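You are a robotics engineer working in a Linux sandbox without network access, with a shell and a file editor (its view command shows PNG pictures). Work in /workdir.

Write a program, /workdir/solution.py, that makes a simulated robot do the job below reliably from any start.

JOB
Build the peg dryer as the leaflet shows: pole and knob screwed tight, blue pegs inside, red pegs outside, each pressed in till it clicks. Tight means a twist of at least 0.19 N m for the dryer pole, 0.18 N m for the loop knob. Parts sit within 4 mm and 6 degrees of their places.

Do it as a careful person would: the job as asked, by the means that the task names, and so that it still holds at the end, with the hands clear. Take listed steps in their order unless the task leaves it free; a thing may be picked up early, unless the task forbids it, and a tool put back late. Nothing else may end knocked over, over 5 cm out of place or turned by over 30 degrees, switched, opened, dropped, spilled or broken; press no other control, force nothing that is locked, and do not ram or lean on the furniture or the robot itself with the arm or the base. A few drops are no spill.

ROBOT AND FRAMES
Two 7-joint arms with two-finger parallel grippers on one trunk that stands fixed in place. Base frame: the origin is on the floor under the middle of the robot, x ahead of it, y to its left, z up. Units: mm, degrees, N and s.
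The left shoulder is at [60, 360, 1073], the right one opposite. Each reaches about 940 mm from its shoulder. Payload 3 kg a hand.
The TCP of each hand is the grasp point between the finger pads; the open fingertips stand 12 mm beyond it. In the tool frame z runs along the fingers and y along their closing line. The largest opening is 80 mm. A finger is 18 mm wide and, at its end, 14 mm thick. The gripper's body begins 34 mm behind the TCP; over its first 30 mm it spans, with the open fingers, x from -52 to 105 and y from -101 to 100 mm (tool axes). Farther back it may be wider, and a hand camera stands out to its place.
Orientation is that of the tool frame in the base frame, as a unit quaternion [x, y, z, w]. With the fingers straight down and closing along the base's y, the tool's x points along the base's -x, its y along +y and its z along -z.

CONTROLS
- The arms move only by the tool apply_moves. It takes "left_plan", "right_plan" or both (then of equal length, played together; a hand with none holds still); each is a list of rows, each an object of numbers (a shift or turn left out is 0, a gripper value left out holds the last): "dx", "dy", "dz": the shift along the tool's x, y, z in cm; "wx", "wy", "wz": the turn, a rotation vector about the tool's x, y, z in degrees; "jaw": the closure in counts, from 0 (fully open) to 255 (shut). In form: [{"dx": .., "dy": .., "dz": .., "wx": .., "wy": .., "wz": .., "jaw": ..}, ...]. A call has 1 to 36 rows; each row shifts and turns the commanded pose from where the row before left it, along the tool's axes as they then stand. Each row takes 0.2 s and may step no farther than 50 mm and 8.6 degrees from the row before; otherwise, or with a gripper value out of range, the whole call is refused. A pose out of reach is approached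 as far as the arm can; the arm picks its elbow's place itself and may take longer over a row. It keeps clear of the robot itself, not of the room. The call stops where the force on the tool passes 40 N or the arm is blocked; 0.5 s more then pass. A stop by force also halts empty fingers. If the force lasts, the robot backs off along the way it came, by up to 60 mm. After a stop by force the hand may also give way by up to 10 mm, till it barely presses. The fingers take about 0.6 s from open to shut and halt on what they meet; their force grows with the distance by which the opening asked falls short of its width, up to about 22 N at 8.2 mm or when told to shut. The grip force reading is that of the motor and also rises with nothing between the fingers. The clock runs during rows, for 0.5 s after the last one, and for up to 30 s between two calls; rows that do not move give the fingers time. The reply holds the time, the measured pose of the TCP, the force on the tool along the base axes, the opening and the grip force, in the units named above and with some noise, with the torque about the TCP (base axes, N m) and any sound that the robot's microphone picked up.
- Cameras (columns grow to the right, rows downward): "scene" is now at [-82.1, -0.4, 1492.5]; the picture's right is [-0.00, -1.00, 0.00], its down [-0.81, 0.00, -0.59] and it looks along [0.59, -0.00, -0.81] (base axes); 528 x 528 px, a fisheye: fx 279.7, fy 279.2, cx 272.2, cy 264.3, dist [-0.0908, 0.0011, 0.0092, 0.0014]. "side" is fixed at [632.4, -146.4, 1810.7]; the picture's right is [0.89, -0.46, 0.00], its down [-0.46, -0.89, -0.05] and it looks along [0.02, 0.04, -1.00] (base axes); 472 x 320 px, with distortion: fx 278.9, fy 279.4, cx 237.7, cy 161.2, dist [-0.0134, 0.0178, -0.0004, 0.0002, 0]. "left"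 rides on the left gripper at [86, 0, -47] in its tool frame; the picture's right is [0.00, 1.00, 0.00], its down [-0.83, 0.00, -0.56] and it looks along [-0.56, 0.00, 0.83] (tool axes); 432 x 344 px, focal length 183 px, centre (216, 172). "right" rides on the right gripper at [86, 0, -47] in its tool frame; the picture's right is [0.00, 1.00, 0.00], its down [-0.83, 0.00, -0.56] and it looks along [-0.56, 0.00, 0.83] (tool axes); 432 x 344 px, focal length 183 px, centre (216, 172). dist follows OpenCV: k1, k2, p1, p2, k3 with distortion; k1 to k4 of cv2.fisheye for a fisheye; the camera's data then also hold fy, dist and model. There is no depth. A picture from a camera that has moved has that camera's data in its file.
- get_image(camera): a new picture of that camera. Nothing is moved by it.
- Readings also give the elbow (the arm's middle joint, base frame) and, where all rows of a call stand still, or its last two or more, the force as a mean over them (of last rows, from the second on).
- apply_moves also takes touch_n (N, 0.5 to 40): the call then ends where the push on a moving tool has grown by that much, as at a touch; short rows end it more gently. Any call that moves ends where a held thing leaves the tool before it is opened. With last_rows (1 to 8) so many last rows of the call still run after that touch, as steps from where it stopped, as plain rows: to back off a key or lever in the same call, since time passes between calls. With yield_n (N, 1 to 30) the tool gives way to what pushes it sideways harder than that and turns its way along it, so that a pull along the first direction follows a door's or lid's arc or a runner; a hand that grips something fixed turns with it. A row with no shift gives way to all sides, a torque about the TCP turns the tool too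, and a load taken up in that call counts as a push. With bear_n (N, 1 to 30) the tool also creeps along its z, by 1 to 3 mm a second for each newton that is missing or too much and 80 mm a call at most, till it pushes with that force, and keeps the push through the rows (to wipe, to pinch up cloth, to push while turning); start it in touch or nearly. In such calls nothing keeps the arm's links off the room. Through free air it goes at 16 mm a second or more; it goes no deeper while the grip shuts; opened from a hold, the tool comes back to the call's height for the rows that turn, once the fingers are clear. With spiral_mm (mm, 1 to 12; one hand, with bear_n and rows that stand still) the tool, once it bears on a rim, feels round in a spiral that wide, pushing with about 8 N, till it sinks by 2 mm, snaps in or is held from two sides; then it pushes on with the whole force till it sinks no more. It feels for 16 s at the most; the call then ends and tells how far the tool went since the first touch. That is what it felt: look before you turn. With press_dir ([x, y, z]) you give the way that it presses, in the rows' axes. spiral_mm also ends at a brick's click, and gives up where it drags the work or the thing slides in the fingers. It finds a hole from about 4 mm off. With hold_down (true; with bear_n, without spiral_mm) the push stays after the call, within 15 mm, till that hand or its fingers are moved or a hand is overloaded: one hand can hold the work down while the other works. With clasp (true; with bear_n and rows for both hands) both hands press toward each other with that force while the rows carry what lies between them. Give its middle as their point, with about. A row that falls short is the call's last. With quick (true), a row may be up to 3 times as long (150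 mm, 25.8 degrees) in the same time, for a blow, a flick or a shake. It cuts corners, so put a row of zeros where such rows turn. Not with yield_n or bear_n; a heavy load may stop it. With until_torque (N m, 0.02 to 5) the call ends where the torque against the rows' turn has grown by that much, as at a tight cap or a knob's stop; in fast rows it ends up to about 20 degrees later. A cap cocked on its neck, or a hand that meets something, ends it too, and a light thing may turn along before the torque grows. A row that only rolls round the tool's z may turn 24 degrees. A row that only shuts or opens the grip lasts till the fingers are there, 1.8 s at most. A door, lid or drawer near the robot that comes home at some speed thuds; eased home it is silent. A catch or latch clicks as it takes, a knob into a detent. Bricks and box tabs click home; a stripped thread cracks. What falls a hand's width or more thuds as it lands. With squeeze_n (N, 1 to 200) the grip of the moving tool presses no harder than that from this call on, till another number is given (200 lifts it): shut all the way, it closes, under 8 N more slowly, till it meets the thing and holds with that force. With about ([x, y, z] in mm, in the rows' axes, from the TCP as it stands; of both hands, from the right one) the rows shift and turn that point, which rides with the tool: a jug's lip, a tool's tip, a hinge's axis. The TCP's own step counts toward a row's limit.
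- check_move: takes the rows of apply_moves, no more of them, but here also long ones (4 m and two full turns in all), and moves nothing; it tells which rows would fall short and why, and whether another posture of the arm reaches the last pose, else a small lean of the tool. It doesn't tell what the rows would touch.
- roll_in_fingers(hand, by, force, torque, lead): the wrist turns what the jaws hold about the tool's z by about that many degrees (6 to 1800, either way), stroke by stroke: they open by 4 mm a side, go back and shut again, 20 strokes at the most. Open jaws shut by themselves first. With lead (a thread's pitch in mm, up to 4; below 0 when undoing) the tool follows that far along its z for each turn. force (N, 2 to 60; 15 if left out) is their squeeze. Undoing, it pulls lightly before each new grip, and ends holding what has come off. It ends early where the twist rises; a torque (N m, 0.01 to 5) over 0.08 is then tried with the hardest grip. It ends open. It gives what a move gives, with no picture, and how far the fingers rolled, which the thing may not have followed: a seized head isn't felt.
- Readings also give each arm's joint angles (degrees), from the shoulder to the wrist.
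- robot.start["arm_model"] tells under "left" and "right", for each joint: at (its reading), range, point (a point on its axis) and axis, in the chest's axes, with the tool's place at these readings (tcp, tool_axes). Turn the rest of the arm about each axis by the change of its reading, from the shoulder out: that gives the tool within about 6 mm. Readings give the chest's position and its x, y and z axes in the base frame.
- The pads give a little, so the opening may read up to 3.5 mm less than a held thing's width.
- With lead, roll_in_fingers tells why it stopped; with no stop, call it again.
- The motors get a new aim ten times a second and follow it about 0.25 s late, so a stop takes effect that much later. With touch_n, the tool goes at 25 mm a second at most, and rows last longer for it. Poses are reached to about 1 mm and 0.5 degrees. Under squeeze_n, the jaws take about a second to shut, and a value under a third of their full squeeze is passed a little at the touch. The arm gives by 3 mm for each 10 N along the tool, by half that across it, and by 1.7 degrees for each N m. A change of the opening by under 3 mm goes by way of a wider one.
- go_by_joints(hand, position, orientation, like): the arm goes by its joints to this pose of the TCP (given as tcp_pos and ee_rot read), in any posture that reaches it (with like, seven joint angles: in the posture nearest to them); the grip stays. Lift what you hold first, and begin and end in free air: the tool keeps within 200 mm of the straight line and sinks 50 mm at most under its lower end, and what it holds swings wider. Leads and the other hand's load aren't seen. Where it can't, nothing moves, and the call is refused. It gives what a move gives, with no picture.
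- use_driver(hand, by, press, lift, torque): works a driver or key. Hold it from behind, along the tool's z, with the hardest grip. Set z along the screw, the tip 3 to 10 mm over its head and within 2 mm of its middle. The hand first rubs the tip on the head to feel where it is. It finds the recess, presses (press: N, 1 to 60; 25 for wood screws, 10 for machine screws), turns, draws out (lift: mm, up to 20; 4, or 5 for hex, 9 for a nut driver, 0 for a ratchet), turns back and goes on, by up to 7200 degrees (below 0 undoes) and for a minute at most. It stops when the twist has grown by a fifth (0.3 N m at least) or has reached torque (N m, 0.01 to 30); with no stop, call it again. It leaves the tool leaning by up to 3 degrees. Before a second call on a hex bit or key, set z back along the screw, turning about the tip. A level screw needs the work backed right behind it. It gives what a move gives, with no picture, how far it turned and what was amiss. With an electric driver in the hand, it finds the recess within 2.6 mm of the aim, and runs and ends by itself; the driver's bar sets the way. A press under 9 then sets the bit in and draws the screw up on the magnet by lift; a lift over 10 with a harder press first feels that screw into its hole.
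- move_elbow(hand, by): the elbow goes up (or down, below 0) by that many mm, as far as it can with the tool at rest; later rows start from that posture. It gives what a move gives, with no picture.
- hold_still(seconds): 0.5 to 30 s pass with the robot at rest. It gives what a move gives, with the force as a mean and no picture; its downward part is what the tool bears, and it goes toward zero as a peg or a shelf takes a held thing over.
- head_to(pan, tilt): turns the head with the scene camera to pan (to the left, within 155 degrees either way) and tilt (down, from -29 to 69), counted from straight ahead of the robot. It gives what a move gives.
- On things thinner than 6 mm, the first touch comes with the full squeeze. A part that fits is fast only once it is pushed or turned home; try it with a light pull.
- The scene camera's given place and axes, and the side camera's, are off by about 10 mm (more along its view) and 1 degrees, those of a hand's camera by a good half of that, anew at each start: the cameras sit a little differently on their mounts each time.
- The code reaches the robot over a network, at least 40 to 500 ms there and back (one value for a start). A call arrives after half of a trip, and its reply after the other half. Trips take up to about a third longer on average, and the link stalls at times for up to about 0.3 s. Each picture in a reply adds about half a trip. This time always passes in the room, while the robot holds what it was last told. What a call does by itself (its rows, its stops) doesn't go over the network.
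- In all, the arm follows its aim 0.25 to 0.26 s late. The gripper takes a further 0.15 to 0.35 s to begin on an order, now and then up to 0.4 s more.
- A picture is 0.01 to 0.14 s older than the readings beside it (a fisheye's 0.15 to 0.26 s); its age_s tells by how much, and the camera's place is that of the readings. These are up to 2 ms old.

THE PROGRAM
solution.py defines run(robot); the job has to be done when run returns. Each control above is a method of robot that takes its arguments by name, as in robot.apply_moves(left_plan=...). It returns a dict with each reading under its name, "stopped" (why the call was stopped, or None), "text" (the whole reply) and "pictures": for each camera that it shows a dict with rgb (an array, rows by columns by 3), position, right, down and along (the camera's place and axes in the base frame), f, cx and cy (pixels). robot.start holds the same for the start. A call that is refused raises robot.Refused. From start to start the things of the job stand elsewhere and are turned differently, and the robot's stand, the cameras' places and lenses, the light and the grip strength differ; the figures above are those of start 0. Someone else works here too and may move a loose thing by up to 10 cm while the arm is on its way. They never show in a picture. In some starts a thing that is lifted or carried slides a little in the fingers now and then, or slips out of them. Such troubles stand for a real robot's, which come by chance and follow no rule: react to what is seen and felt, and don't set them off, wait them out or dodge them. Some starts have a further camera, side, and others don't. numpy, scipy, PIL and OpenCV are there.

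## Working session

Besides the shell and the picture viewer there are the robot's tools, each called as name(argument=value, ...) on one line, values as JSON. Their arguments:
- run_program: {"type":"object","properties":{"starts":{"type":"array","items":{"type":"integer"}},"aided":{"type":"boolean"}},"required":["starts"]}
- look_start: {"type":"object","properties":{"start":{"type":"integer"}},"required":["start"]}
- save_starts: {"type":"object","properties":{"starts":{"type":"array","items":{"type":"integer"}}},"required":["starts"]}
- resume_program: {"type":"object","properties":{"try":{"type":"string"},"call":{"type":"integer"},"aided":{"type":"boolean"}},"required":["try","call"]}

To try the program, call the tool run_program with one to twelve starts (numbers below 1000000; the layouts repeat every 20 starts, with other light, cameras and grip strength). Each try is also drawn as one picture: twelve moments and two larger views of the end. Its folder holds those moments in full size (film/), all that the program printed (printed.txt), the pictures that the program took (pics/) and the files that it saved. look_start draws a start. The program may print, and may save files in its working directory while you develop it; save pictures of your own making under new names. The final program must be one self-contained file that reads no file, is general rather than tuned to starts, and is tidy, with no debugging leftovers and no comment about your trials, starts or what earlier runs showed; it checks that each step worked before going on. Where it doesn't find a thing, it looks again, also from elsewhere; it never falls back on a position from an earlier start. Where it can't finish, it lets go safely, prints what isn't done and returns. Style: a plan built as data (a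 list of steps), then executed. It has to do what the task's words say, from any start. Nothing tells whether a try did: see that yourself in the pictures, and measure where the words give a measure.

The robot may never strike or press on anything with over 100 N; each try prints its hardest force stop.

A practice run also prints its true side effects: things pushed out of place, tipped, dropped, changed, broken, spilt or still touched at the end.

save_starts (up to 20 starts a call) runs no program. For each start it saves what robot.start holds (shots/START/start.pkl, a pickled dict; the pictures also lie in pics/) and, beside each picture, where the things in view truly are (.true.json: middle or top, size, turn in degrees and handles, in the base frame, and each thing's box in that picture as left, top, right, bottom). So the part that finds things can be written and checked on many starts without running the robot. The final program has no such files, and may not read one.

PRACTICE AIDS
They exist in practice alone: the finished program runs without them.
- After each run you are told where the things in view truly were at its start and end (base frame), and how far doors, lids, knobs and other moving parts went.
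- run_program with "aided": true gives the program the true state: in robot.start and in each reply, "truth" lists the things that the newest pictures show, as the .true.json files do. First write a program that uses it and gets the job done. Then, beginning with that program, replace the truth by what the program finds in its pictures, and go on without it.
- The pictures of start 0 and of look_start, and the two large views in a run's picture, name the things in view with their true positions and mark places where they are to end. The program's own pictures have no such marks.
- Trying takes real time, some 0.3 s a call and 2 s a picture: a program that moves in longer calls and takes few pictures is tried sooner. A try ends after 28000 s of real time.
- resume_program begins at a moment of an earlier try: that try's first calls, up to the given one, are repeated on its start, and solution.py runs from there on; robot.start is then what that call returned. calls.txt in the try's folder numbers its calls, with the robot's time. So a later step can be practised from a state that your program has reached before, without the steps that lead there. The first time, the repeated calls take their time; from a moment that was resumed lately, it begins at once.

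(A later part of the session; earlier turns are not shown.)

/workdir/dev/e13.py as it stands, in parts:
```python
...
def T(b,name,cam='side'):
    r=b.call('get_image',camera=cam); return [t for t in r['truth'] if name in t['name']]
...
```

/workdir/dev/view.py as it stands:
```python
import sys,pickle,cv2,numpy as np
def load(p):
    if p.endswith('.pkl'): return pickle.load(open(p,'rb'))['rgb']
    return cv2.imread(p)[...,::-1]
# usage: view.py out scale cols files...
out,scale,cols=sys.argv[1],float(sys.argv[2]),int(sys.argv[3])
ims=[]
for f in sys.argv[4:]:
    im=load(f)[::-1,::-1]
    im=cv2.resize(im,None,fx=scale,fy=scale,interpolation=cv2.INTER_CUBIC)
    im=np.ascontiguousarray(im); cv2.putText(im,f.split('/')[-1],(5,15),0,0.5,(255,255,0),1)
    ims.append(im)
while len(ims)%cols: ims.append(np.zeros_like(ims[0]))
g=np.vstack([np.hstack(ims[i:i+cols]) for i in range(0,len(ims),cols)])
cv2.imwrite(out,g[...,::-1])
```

```bash
cd /workdir; cut -c1-190 runs/016_start6/printed.txt | grep -v "766.0\]\|790.0\]\|pole block\|stopped in row .* changed\|^    {}" | tail -n +151 | head -120; python3 dev/view.py pics/a.png 1.1 4 runs/016_start6/{cross0,peg0A,peg0B,peg0C,peg0D,peg0E,peg0F,peg0H,peg1C,peg1D,peg1E,peg1F,peg1H,peg2D,peg2E,peg2H}.pkl
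```

```text
     TRUTH lock disc [664.0, -30.0, 949.0] yaw -58.0 tilt 0 [945.0, 954.0] {}
     TRUTH dryer arm [734.0, -53.0, 931.0] yaw -19.0 tilt 0 [916.0, 945.0] {}
     TRUTH dryer arm [595.0, -6.0, 931.0] yaw 161.0 tilt 0 [916.0, 945.0] {}
     TRUTH dryer arm [640.0, -99.0, 931.0] yaw -110.0 tilt 0 [916.0, 945.0] {}
     TRUTH dryer arm [687.0, 40.0, 931.0] yaw 72.0 tilt 0 [916.0, 945.0] {}
     TRUTH dryer pole [665.0, -30.0, 870.0] yaw 122.0 tilt 0 [771.0, 968.0] {}
     TRUTH loop knob [665.0, -30.0, 975.0] yaw -104.0 tilt 0 [954.0, 996.0] {}
pick [ 622.  -352.   826.5] | t 518.4 right [623.0, -351.5, 827.1] rv [ 0.  -0.1 45. ] F [0.1, 0.3, 0.1] T [0.02, -0.03, 0.01] w 33.8 g 0.1 
jaw 255 | t 519.8 right [622.9, -351.5, 826.9] rv [ 0.  -0.1 45. ] F [0.4, 0.7, 0.1] T [-0.04, 0.01, -0.01] w 19.1 g 24.0 
insert 0 [734. -53. 955.] | t 532.9 right [734.0, -52.1, 961.3] rv [-0.1 -0.1 71.8] F [0.2, -0.3, 0.1] T [0.02, -0.04, 0.03] w 19.1 g 24.1 STOP
     >> heard: snap
     TRUTH fork peg [734.0, -53.0, 924.0] yaw -63.0 tilt 0 [891.0, 957.0] {}
press [734.  -53.  960.3] | t 534.2 right [733.7, -52.2, 961.3] rv [-0.2 -0.2 71.8] F [2.4, 1.2, 2.7] T [-0.02, -0.08, -0.02] w 19.1 g 23.8 
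press [733.9 -52.9 959.5] | t 535.0 right [734.0, -52.1, 961.2] rv [-0.1 -0.1 71.8] F [0.7, -0.3, 3.7] T [0.01, -0.04, -0.01] w 19.1 g 23.9 
press [734.  -52.8 958.7] | t 535.9 right [733.8, -52.2, 961.2] rv [-0.1 -0.2 71.8] F [1.9, 0.3, 4.8] T [-0.03, 0.06, -0.02] w 19.1 g 24.1 
press [734.  -52.8 957.7] | t 536.7 right [734.1, -52.1, 961.1] rv [-0.1 -0.1 71.8] F [0.2, -0.7, 6.8] T [-0.02, 0.06, -0.01] w 19.1 g 23.8 
press [734.  -52.8 956.7] | t 537.5 right [733.9, -52.4, 961.2] rv [-0.1 -0.2 71.8] F [2.1, 1.0, 8.1] T [-0.02, 0.07, -0.04] w 19.1 g 24.6 
press [734.  -52.8 955.7] | t 538.3 right [733.9, -52.4, 961.2] rv [-0.1 -0.2 71.8] F [2.7, 1.4, 8.7] T [-0.01, 0.12, -0.02] w 19.1 g 24.1 
press [734.  -52.8 954.7] | t 539.2 right [734.0, -52.2, 961.1] rv [-0.1 -0.2 71.8] F [1.3, 0.1, 11.3] T [-0.04, 0.16, -0.02] w 19.1 g 23.8 
press [734.  -52.8 953.7] | t 540.0 right [734.1, -52.2, 961.1] rv [ 0.  -0.1 71.8] F [1.2, -1.3, 13.2] T [-0.02, 0.2, 0.01] w 19.1 g 24.0 
press [734.  -52.8 952.7] | t 540.9 right [734.1, -52.2, 961.1] rv [ 0.  -0.1 71.8] F [0.5, -2.0, 15.2] T [0.0, 0.26, -0.01] w 19.1 g 23.6 
press [734.  -52.8 951.7] | t 541.7 right [734.1, -52.3, 961.0] rv [ 0.  -0.2 71.7] F [0.9, -0.7, 15.2] T [0.0, 0.23, -0.05] w 19.1 g 24.3 
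press [734.  -52.8 950.7] | t 542.5 right [734.1, -52.3, 961.0] rv [ 0.  -0.2 71.7] F [0.4, 0.3, 16.6] T [-0.01, 0.32, -0.03] w 19.1 g 23.9 
press [734.  -52.8 949.7] | t 543.3 right [734.1, -52.1, 961.0] rv [ 0.  -0.2 71.7] F [0.3, -2.4, 18.6] T [0.0, 0.36, -0.01] w 19.1 g 24.2 
     TRUTH weighted foot [665.0, -30.0, 767.0] yaw -93.0 tilt 0 [749.0, 785.0] {}
     TRUTH square hub [665.0, -29.0, 922.0] yaw -109.0 tilt 0 [911.0, 933.0] {}
     TRUTH fork peg [734.0, -53.0, 924.0] yaw -63.0 tilt 0 [891.0, 957.0] {}
jaw 147 | t 545.4 right [734.3, -52.0, 961.0] rv [ 0.   0.  71.8] F [-0.1, 0.2, 0.9] T [0.0, 0.05, 0.01] w 33.7 g 0.1 
     TRUTH weighted foot [665.0, -30.0, 767.0] yaw -93.0 tilt 0 [749.0, 785.0] {}
     TRUTH square hub [664.0, -29.0, 922.0] yaw -109.0 tilt 0 [911.0, 933.0] {}
     TRUTH fork peg [734.0, -53.0, 924.0] yaw -63.0 tilt 0 [891.0, 957.0] {}
pick [ 667.  -352.   826.5] | t 553.2 right [667.4, -352.2, 826.8] rv [-0.2  0.  45. ] F [-0.2, -0.5, -0.4] T [0.01, 0.02, -0.02] w 33.7 g 0.0 
jaw 255 | t 554.4 right [667.3, -352.5, 826.7] rv [-0.2  0.  45. ] F [0.2, 0.6, -1.4] T [-0.03, 0.0, 0.02] w 19.1 g 23.8 
None [ 701.2   83.7 1080. ] | t 560.9 right [698.8, 77.9, 1078.4] rv [-0.2  0.1 71.7] F [-0.2, 0.3, -1.1] T [-0.02, 0.05, 0.01] w 19.1 g 24.2 
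     >> right hand out of reach, approached as far as the arm can: row 10 (row 10: the arm is stretched; short by 6.0 mm and 0.0 degrees)
insert 0 [701.2  83.7 955. ] | t 564.8 right [698.6, 77.9, 1013.5] rv [-0.1 -0.1 71.6] F [0.1, 0.1, 1.9] T [0.02, -0.05, -0.01] w 19.1 g 23.5 STOP
insert 1 [701.2  83.7 955. ] | t 566.8 right [699.5, 78.1, 1013.7] rv [-0.1  0.  71.6] F [0.1, 0.1, 1.3] T [0.02, -0.04, 0.05] w 19.1 g 24.0 STOP
insert 2 [702.   83.7 955. ] | t 568.9 right [700.4, 78.5, 1013.4] rv [-0.1  0.  71.6] F [-0.2, 0.8, 1.2] T [0.05, -0.06, 0.01] w 19.1 g 23.9 STOP
insert 3 [700.4  83.7 955. ] | t 571.0 right [698.1, 79.0, 1013.4] rv [-0.1 -0.1 71.6] F [0.6, 0.3, 2.0] T [0.0, -0.03, 0.0] w 19.1 g 24.2 STOP
insert 4 [701.2  84.5 955. ] | t 573.1 right [699.3, 79.3, 1013.4] rv [-0.2  0.  71.6] F [0.3, 0.0, 0.7] T [-0.02, -0.01, 0.01] w 19.1 g 23.9 STOP
insert 5 [701.2  82.9 955. ] | t 575.3 right [699.0, 77.8, 1013.6] rv [-0.1  0.  71.6] F [0.3, 0.2, 1.6] T [0.01, -0.01, 0.02] w 19.1 g 23.9 STOP
insert 6 [702.2  84.7 955. ] | t 577.4 right [699.9, 78.9, 1013.4] rv [-0.2  0.  71.6] F [-0.2, 0.6, 1.7] T [0.02, 0.01, 0.0] w 19.1 g 23.8 STOP
insert 7 [700.2  82.7 955. ] | t 579.5 right [698.0, 77.1, 1013.6] rv [-0.2  0.  71.6] F [0.1, 0.1, 1.6] T [0.01, 0.0, -0.01] w 19.1 g 23.9 STOP
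insert 8 [702.2  82.7 955. ] | t 581.5 right [700.1, 77.1, 1013.5] rv [-0.1  0.  71.6] F [0.1, -0.1, 1.6] T [0.0, -0.01, 0.01] w 19.1 g 24.2 STOP
insert 9 [700.2  84.7 955. ] | t 583.6 right [698.0, 79.6, 1013.6] rv [-0.1  0.  71.6] F [0.3, 0.2, 1.8] T [0.01, -0.01, 0.0] w 19.1 g 24.5 STOP
insert 10 [702.8  83.7 955. ] | t 585.7 right [700.3, 78.0, 1013.6] rv [-0.2  0.  71.6] F [0.1, 0.1, 2.3] T [0.0, -0.03, 0.01] w 19.1 g 24.1 STOP
insert 11 [699.6  83.7 955. ] | t 587.8 right [697.2, 78.2, 1013.6] rv [-0.1  0.  71.6] F [0.3, -0.2, 1.6] T [0.04, -0.02, 0.03] w 19.1 g 23.8 STOP
insert 12 [701.2  85.3 955. ] | t 589.9 right [698.9, 79.6, 1013.3] rv [-0.2  0.  71.6] F [0.4, 0.2, 1.9] T [-0.05, -0.05, 0.01] w 19.1 g 24.0 STOP
insert 13 [701.2  82.1 955. ] | t 592.0 right [698.9, 76.7, 1013.7] rv [-0.1 -0.1 71.6] F [0.5, -0.2, 0.7] T [0.0, 0.01, 0.0] w 19.1 g 24.5 STOP
     TRUTH fork peg [734.0, -53.0, 924.0] yaw -63.0 tilt 0 [891.0, 957.0] {}
     TRUTH fork peg [699.0, 77.0, 977.0] yaw -64.0 tilt 0 [944.0, 1010.0] {}
press [ 701.2   82.1 1012.7] | t 593.3 right [698.8, 76.7, 1013.5] rv [-0.1  0.  71.6] F [0.5, 0.2, 2.7] T [0.02, -0.01, 0.01] w 19.1 g 23.3 
press [ 701.2   82.1 1011.7] | t 594.1 right [698.7, 77.0, 1013.2] rv [-0.1 -0.1 71.6] F [0.1, 1.0, 2.9] T [-0.01, -0.01, 0.03] w 19.1 g 24.3 
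press [ 701.2   82.1 1010.7] | t 594.9 right [698.7, 77.1, 1013.0] rv [-0.1 -0.1 71.6] F [-0.4, 0.2, 3.6] T [-0.04, 0.0, 0.02] w 19.1 g 24.3 
press [ 701.2   82.1 1009.7] | t 595.8 right [698.8, 77.1, 1012.8] rv [-0.1 -0.1 71.6] F [0.0, -0.5, 6.0] T [0.01, 0.01, -0.01] w 19.1 g 23.7 
press [ 701.2   82.1 1008.7] | t 596.6 right [698.8, 77.2, 1012.7] rv [-0.1 -0.1 71.6] F [0.6, -0.5, 7.3] T [-0.05, 0.07, -0.02] w 19.1 g 24.0 
press [ 701.2   82.1 1007.7] | t 597.4 right [698.8, 76.9, 1012.7] rv [ 0.  -0.2 71.7] F [0.0, 0.5, 7.6] T [0.04, 0.02, -0.01] w 19.1 g 24.0 
press [ 701.2   82.1 1006.7] | t 598.2 right [699.1, 76.9, 1012.4] rv [-0.2 -0.2 71.6] F [-0.4, 0.1, 9.2] T [-0.02, 0.04, 0.01] w 19.1 g 24.2 
press [ 701.2   82.1 1005.7] | t 599.1 right [699.1, 76.7, 1012.3] rv [-0.1 -0.4 71.8] F [0.1, -0.1, 11.2] T [0.03, -0.02, -0.01] w 19.1 g 23.8 
press [ 701.2   82.1 1004.7] | t 599.9 right [699.2, 77.0, 1012.1] rv [-0.2 -0.2 71.6] F [-0.3, -0.4, 12.8] T [-0.05, 0.08, 0.02] w 19.1 g 23.8 
press [ 701.2   82.1 1003.7] | t 600.7 right [699.3, 76.9, 1012.1] rv [-0.1 -0.5 71.6] F [0.7, 0.3, 14.0] T [0.03, 0.02, -0.01] w 19.1 g 24.0 
press [ 701.2   82.1 1002.7] | t 601.6 right [699.6, 77.3, 1011.9] rv [-0.2 -0.4 71.6] F [-0.1, 0.2, 15.2] T [-0.05, 0.05, -0.01] w 19.1 g 23.6 
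press [ 701.2   82.1 1001.7] | t 602.4 right [699.2, 77.2, 1011.9] rv [-0.2 -0.6 71.6] F [1.1, 1.4, 14.3] T [0.03, -0.03, 0.01] w 19.1 g 24.0 
press [ 701.2   82.1 1000.7] | t 603.2 right [699.4, 77.3, 1012.0] rv [-0.1 -0.6 71.6] F [-0.5, 0.9, 17.1] T [-0.05, 0.02, 0.02] w 19.1 g 24.2 
     TRUTH weighted foot [665.0, -30.0, 767.0] yaw -93.0 tilt 0 [749.0, 785.0] {}
     TRUTH square hub [664.0, -29.0, 922.0] yaw -109.0 tilt 0 [911.0, 933.0] {}
     TRUTH fork peg [734.0, -53.0, 924.0] yaw -63.0 tilt 0 [891.0, 957.0] {}
     TRUTH fork peg [700.0, 77.0, 975.0] yaw -64.0 tilt 1 [942.0, 1008.0] {}
jaw 147 | t 605.6 right [699.1, 77.4, 1013.3] rv [-0.1 -0.5 71.7] F [0.3, 0.8, -0.2] T [0.01, 0.03, -0.01] w 33.9 g 0.1 
     TRUTH weighted foot [664.0, -30.0, 767.0] yaw -93.0 tilt 0 [749.0, 785.0] {}
     TRUTH square hub [664.0, -29.0, 922.0] yaw -109.0 tilt 0 [911.0, 933.0] {}
     TRUTH fork peg [734.0, -53.0, 924.0] yaw -63.0 tilt 0 [891.0, 957.0] {}
     TRUTH fork peg [657.0, 205.0, 757.0] yaw 109.0 tilt 84 [742.0, 771.0] {}
pick [ 667.  -307.   826.5] | t 613.5 right [663.2, -312.6, 825.9] rv [-0.1  0.  44.8] F [1.1, 0.3, -0.5] T [0.02, -0.03, -0.03] w 33.9 g 0.1 
jaw 255 | t 614.8 right [663.2, -312.6, 826.1] rv [ 0.   0.  44.8] F [0.2, 0.0, 0.4] T [0.0, 0.02, 0.01] w 18.7 g 24.3 
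insert 0 [ 624.3 -142.2  955. ] | t 626.9 right [621.3, -148.0, 959.3] rv [ 0.   0.1 71.4] F [0.5, -0.6, 0.5] T [0.04, 0.07, -0.01] w 18.7 g 24.4 STOP
     >> heard: snap
     TRUTH fork peg [734.0, -53.0, 924.0] yaw -63.0 tilt 0 [891.0, 957.0] {}
     TRUTH fork peg [656.0, 207.0, 757.0] yaw 109.0 tilt 84 [741.0, 772.0] {}
     TRUTH fork peg [624.0, -142.0, 923.0] yaw -63.0 tilt 0 [890.0, 957.0] {}
press [ 624.3 -142.2  958.3] | t 628.1 right [621.3, -148.1, 959.1] rv [ 0.   0.  71.4] F [-0.2, -0.4, 1.3] T [0.04, 0.04, -0.02] w 18.7 g 24.0 
press [ 624.3 -142.2  957.3] | t 628.9 right [621.4, -148.1, 958.6] rv [ 0.   0.  71.6] F [0.0, -1.4, 3.9] T [0.08, 0.08, -0.02] w 18.7 g 24.5 
press [ 624.3 -142.2  956.3] | t 629.8 right [621.5, -148.2, 958.4] rv [ 0.   0.  71.6] F [0.2, -0.2, 5.0] T [0.09, 0.02, -0.01] w 18.7 g 23.7 
press [ 624.3 -142.2  955.3] | t 630.6 right [621.5, -148.1, 958.2] rv [-0.1  0.  71.6] F [0.0, -2.1, 6.4] T [0.11, 0.1, -0.01] w 18.7 g 24.5 
press [ 624.3 -142.2  954.3] | t 631.4 right [621.6, -148.1, 958.1] rv [-0.1  0.  71.6] F [-1.9, -2.7, 6.0] T [0.07, 0.06, 0.02] w 18.7 g 23.7 
press [ 624.3 -142.2  953.3] | t 632.3 right [621.6, -148.3, 957.7] rv [ 0.  -0.1 71.6] F [-0.3, -1.9, 7.7] T [0.08, 0.04, 0.0] w 18.7 g 24.1 
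press [ 624.3 -142.2  952.3] | t 633.1 right [621.6, -148.3, 957.6] rv [ 0.  -0.2 71.6] F [-3.0, -3.0, 8.7] T [0.09, 0.04, 0.0] w 18.7 g 23.8 
press [ 624.3 -142.2  951.3] | t 633.9 right [622.0, -148.4, 957.4] rv [ 0.  -0.2 71.7] F [-3.6, -3.6, 11.9] T [0.09, 0.05, 0.06] w 18.7 g 23.8 
press [ 624.3 -142.2  950.3] | t 634.8 right [622.0, -148.4, 957.3] rv [ 0.  -0.4 71.7] F [-1.0, -3.7, 13.4] T [0.07, 0.04, 0.06] w 18.7 g 23.2 
press [ 624.3 -142.2  949.3] | t 635.6 right [622.3, -148.1, 957.5] rv [ 0.  -0.4 71.8] F [-4.7, -4.5, 15.3] T [0.09, 0.1, 0.07] w 18.7 g 23.9 
press [ 624.3 -142.2  948.3] | t 636.5 right [622.4, -148.1, 957.5] rv [-0.1 -0.5 71.8] F [-2.3, -4.9, 15.5] T [0.06, 0.02, 0.08] w 18.7 g 24.6 
press [ 624.3 -142.2  947.3] | t 637.3 right [622.5, -148.1, 957.4] rv [-0.1 -0.6 71.8] F [-3.3, -4.0, 17.1] T [0.09, 0.05, 0.13] w 18.7 g 24.3 
     TRUTH weighted foot [665.0, -30.0, 767.0] yaw -93.0 tilt 0 [749.0, 785.0] {}
     TRUTH square hub [664.0, -30.0, 922.0] yaw -109.0 tilt 0 [911.0, 933.0] {}
     TRUTH fork peg [734.0, -53.0, 924.0] yaw -63.0 tilt 0 [891.0, 957.0] {}
     TRUTH fork peg [656.0, 208.0, 757.0] yaw 109.0 tilt 84 [741.0, 772.0] {}
     TRUTH fork peg [625.0, -141.0, 921.0] yaw -63.0 tilt 1 [888.0, 955.0] {}
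jaw 147 | t 639.7 right [622.2, -148.1, 958.5] rv [-0.1 -0.5 71.8] F [-0.1, 0.0, -0.2] T [-0.01, 0.03, 0.05] w 34.0 g 0.1 
     TRUTH weighted foot [665.0, -30.0, 767.0] yaw -93.0 tilt 0 [749.0, 785.0] {}
     TRUTH square hub [664.0, -29.0, 922.0] yaw -109.0 tilt 0 [911.0, 933.0] {}
     TRUTH fork peg [734.0, -53.0, 924.0] yaw -63.0 tilt 0 [891.0, 957.0] {}
     TRUTH fork peg [656.0, 208.0, 757.0] yaw 109.0 tilt 84 [741.0, 772.0] {}
     TRUTH fork peg [625.0, -141.0, 924.0] yaw -63.0 tilt 0 [891.0, 957.0] {}
```

View /workdir/pics/a.png

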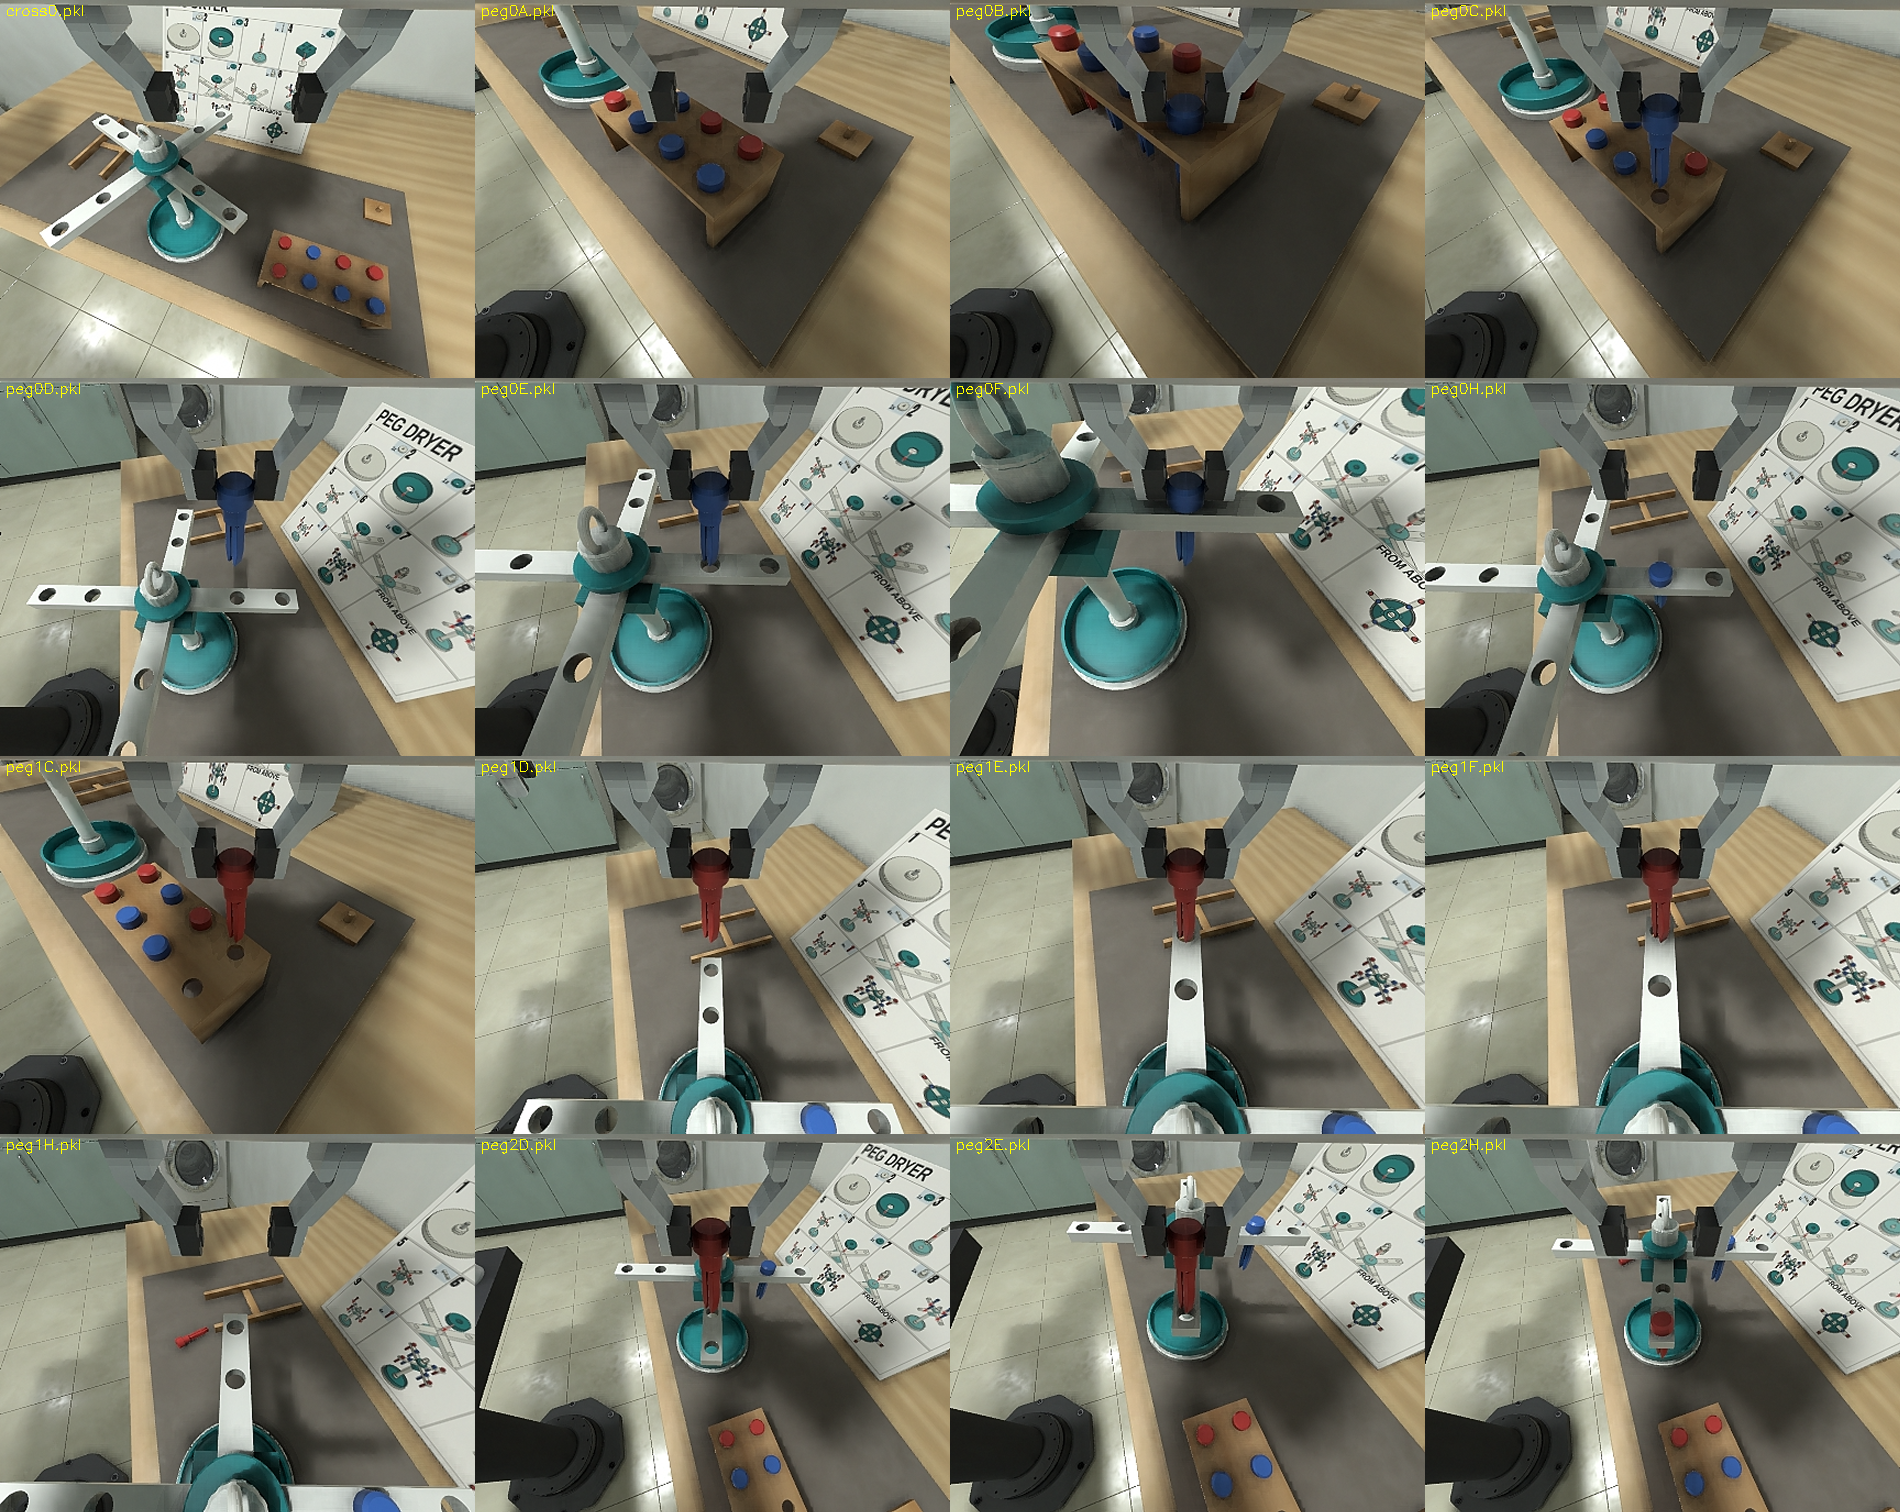

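```bash
cd /workdir; python3 - <<'E'
import pickle,numpy as np
from scipy.spatial.transform import Rotation as Rot
np.set_printoptions(suppress=True,precision=3,linewidth=200)
for i in range(20):
    s=pickle.load(open(f'shots/{i}/start.pkl','rb'))
    for h in('left','right'):
        p=s['pictures'][h]; R=Rot.from_quat(s[h+'_ee_rot']).as_matrix(); t=np.array(s[h+'_tcp_pos'])
        print(i,h,t,s[h+'_ee_rot'],R.T@(np.array(p['position'])-t),R.T@p['along'],p['f'],p['cx'],p['cy'],p['rgb'].shape,p['rgb'][330:,150:280].mean((0,1)).round(), list(s['pictures']) if h=='left' else '')
print({k:v for k,v in p.items() if k!='rgb'}); print(list(s))
E
python3 dev/view.py pics/a.png 0.9 5 $(for i in 0 1 2 3 5 7 8 9 10 11; do echo shots/$i/pics/000_left.png shots/$i/pics/000_right.png; done)
```

```text
0 left [ 667.4  183.2 1081.5] [0.0, 1.0, 0.0, 0.0] [ 85.5   0.8 -47.3] [-0.562 -0.     0.827] 182.9 216.0 172.0 (344, 432, 3) [177. 183. 172.] ['scene', 'right', 'left', 'side']
0 right [ 436.5 -338.3 1035.6] [0.0, 1.0, 0.0, 0.0] [ 86.   -1.1 -47.7] [-0.562  0.     0.827] 182.9 216.0 172.0 (344, 432, 3) [149. 154. 146.] 
1 left [ 616.7  174.1 1024.4] [0.0, 1.0, 0.0, 0.0] [ 85.   -0.3 -47.5] [-0.562  0.     0.827] 182.9 216.0 172.0 (344, 432, 3) [104. 116. 114.] ['scene', 'right', 'left', 'side']
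1 right [ 594.4 -298.8 1011.1] [0.0, 1.0, 0.0, 0.0] [ 86.6   0.2 -47.6] [-0.562  0.001  0.827] 182.9 216.0 172.0 (344, 432, 3) [105. 108. 100.] 
2 left [ 620.5  179.2 1022.7] [0.0, 1.0, 0.0, 0.0] [ 85.2   0.7 -47.3] [-0.562 -0.001  0.827] 182.9 216.0 172.0 (344, 432, 3) [125. 141. 137.] ['scene', 'right', 'left', 'side']
2 right [ 478.9 -373.6 1038.1] [0.0, 1.0, 0.0, 0.0] [ 86.1  -0.2 -47.7] [-0.562 -0.001  0.827] 182.9 216.0 172.0 (344, 432, 3) [142. 140. 126.] 
3 left [ 613.   138.6 1068.3] [0.0, 1.0, 0.0, 0.0] [ 85.3  -0.7 -47.4] [-0.562  0.     0.827] 182.9 216.0 172.0 (344, 432, 3) [146. 139. 125.] ['scene', 'right', 'left', 'side']
3 right [ 463.  -372.6 1030.7] [0.0, 1.0, 0.0, 0.0] [ 86.2   0.3 -47.3] [-0.562 -0.     0.827] 182.9 216.0 172.0 (344, 432, 3) [127. 124. 112.] 
4 left [ 580.5  122.  1057.9] [0.0, 1.0, 0.0, 0.0] [ 86.4  -0.3 -47.3] [-0.562 -0.     0.827] 182.9 216.0 172.0 (344, 432, 3) [155. 159. 152.] ['scene', 'right', 'left', 'side']
4 right [ 552.9 -275.5 1036.7] [0.0, 1.0, 0.0, 0.0] [ 85.4   0.2 -47.7] [-0.562 -0.     0.827] 182.9 216.0 172.0 (344, 432, 3) [102. 112. 109.] 
5 left [ 625.1  152.  1050.7] [0.0, 1.0, 0.0, 0.0] [ 86.2   0.6 -47.3] [-0.561 -0.001  0.828] 182.9 216.0 172.0 (344, 432, 3) [157. 159. 149.] ['scene', 'right', 'left', 'side']
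5 right [ 585.8 -370.1 1001.6] [0.0, 1.0, 0.0, 0.0] [ 85.4  -0.3 -47.4] [-0.561 -0.001  0.828] 182.9 216.0 172.0 (344, 432, 3) [157. 163. 156.] 
6 left [ 557.5  148.8 1101.9] [0.0, 1.0, 0.0, 0.0] [ 85.9   0.9 -47.5] [-0.563 -0.001  0.826] 182.9 216.0 172.0 (344, 432, 3) [120. 128. 123.] ['scene', 'right', 'left', 'side']
6 right [ 520.6 -292.8 1081.2] [0.0, 1.0, 0.0, 0.0] [ 85.7  -0.7 -47.6] [-0.563 -0.     0.827] 182.9 216.0 172.0 (344, 432, 3) [159. 164. 154.] 
7 left [ 619.4  141.7 1008.8] [0.0, 1.0, 0.0, 0.0] [ 84.6  -0.4 -47.3] [-0.563  0.002  0.827] 182.9 216.0 172.0 (344, 432, 3) [168. 173. 170.] ['scene', 'right', 'left', 'side']
7 right [ 495.8 -259.4  996. ] [0.0, 1.0, 0.0, 0.0] [ 86.5   0.3 -47.6] [-0.563  0.001  0.827] 182.9 216.0 172.0 (344, 432, 3) [112. 115. 110.] 
8 left [ 549.7   99.7 1031.9] [0.0, 1.0, 0.0, 0.0] [ 85.3   0.3 -47.2] [-0.562  0.     0.827] 182.9 216.0 172.0 (344, 432, 3) [150. 154. 140.] ['scene', 'right', 'left', 'side']
8 right [ 543.  -277.  1092.9] [0.0, 1.0, 0.0, 0.0] [ 86.1  -0.3 -47.5] [-0.562  0.     0.827] 182.9 216.0 172.0 (344, 432, 3) [119. 117. 108.] 
9 left [ 569.6  155.2 1003.8] [0.0, 1.0, 0.0, 0.0] [ 85.1  -0.4 -47.1] [-0.563  0.001  0.827] 182.9 216.0 172.0 (344, 432, 3) [173. 176. 162.] ['scene', 'right', 'left', 'side']
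9 right [ 476.  -267.4 1052.9] [0.0, 1.0, 0.0, 0.0] [ 86.3   0.6 -47.7] [-0.563  0.001  0.827] 182.9 216.0 172.0 (344, 432, 3) [162. 163. 151.] 
10 left [ 579.3  118.3 1060.7] [0.0, 1.0, 0.0, 0.0] [ 84.9   0.3 -47.3] [-0.561 -0.001  0.828] 182.9 216.0 172.0 (344, 432, 3) [200. 206. 198.] ['scene', 'right', 'left', 'side']
10 right [ 506.1 -388.5 1032. ] [0.0, 1.0, 0.0, 0.0] [ 86.6  -0.2 -47.4] [-0.561 -0.001  0.828] 182.9 216.0 172.0 (344, 432, 3) [143. 142. 129.] 
11 left [ 620.6  202.5 1026.3] [0.0, 1.0, 0.0, 0.0] [ 84.9   0.3 -47.4] [-0.562  0.001  0.827] 182.9 216.0 172.0 (344, 432, 3) [123. 121. 106.] ['scene', 'right', 'left', 'side']
11 right [ 471.4 -274.4 1087.4] [0.0, 1.0, 0.0, 0.0] [ 86.2  -0.3 -47.6] [-0.562  0.001  0.827] 182.9 216.0 172.0 (344, 432, 3) [161. 164. 150.] 
12 left [ 406.4   58.8 1089.1] [0.0, 1.0, 0.0, 0.0] [ 86.9  -0.2 -47.3] [-0.563 -0.001  0.826] 182.9 216.0 172.0 (344, 432, 3) [178. 189. 184.] ['scene', 'right', 'left', 'side']
12 right [ 452.8 -257.5 1023.7] [0.0, 1.0, 0.0, 0.0] [ 85.3   0.6 -47.7] [-0.563 -0.001  0.826] 182.9 216.0 172.0 (344, 432, 3) [177. 184. 174.] 
13 left [ 602.6  163.8 1079.5] [0.0, 1.0, 0.0, 0.0] [ 85.4   0.5 -47.2] [-0.562  0.     0.827] 182.9 216.0 172.0 (344, 432, 3) [169. 162. 145.] ['scene', 'right', 'left', 'side']
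13 right [ 504.9 -274.2 1087.3] [0.0, 1.0, 0.0, 0.0] [ 86.   -0.6 -47.4] [-0.563  0.     0.827] 182.9 216.0 172.0 (344, 432, 3) [182. 178. 158.] 
14 left [ 579.4  179.8 1063. ] [0.0, 1.0, 0.0, 0.0] [ 86.3   0.8 -47.3] [-0.562 -0.001  0.827] 182.9 216.0 172.0 (344, 432, 3) [140. 139. 126.] ['scene', 'right', 'left', 'side']
14 right [ 574.1 -341.3 1016.5] [0.0, 1.0, 0.0, 0.0] [ 85.7  -0.6 -47.6] [-0.562  0.     0.827] 182.9 216.0 172.0 (344, 432, 3) [149. 151. 140.] 
15 left [ 480.1   70.2 1014.2] [0.0, 1.0, 0.0, 0.0] [ 86.1  -0.8 -47.4] [-0.564 -0.001  0.826] 182.9 216.0 172.0 (344, 432, 3) [191. 192. 186.] ['scene', 'right', 'left', 'side']
15 right [ 500.2 -322.6 1086.3] [0.0, 1.0, 0.0, 0.0] [ 85.6   0.5 -47.4] [-0.564 -0.001  0.826] 182.9 216.0 172.0 (344, 432, 3) [199. 202. 199.] 
16 left [ 589.5  186.8 1079.5] [0.0, 1.0, 0.0, 0.0] [ 86.7  -0.2 -47.3] [-0.563 -0.001  0.827] 182.9 216.0 172.0 (344, 432, 3) [145. 139. 119.] ['scene', 'right', 'left', 'side']
16 right [ 438.4 -294.3 1103.9] [0.0, 1.0, 0.0, 0.0] [ 85.2   0.  -47.8] [-0.562 -0.001  0.827] 182.9 216.0 172.0 (344, 432, 3) [111. 113. 101.] 
17 left [ 601.4  158.5 1036.3] [0.0, 1.0, 0.0, 0.0] [ 86.6  -0.5 -47.5] [-0.561 -0.002  0.828] 182.9 216.0 172.0 (344, 432, 3) [184. 181. 175.] ['scene', 'right', 'left', 'side']
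17 right [ 524.5 -309.6 1016.7] [0.0, 1.0, 0.0, 0.0] [ 85.2   0.2 -47.5] [-0.562 -0.002  0.828] 182.9 216.0 172.0 (344, 432, 3) [166. 170. 165.] 
18 left [ 601.   162.6 1099.9] [0.0, 1.0, 0.0, 0.0] [ 86.6  -0.4 -47.4] [-0.561  0.001  0.828] 182.9 216.0 172.0 (344, 432, 3) [126. 129. 110.] ['scene', 'right', 'left', 'side']
18 right [ 472.  -294.7 1014. ] [0.0, 1.0, 0.0, 0.0] [ 85.4   0.6 -47.6] [-0.561  0.001  0.828] 182.9 216.0 172.0 (344, 432, 3) [216. 215. 200.] 
19 left [ 413.6  586.8 1066.3] [0.0, 1.0, 0.0, 0.0] [ 85.5  -0.4 -47.3] [-0.562  0.001  0.827] 182.9 216.0 172.0 (344, 432, 3) [136. 141. 130.] ['scene', 'right', 'left', 'side']
19 right [ 531.6 -331.7 1021.5] [0.0, 1.0, 0.0, 0.0] [ 86.3   0.2 -47.4] [-0.563  0.001  0.827] 182.9 216.0 172.0 (344, 432, 3) [156. 165. 161.] 
{'position': array([ 445.3, -331.5, 1068.9]), 'right': array([-0.001,  1.   ,  0.001]), 'down': array([0.827, 0.001, 0.563]), 'along': array([ 0.563,  0.001, -0.827]), 'f': 182.9, 'cx': 216.0, 'cy': 172.0, 'age_s': 0.12}
['stopped', 'text', 'time', 'left_tcp_pos', 'left_ee_rot', 'left_ft_force', 'left_torque', 'left_width', 'left_grip_force', 'left_joint angles', 'left_elbow', 'right_tcp_pos', 'right_ee_rot', 'right_ft_force', 'right_torque', 'right_width', 'right_grip_force', 'right_joint angles', 'right_elbow', 'chest position', 'chest axes', 'head pan, tilt', 'pictures', 'arm_model']
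```

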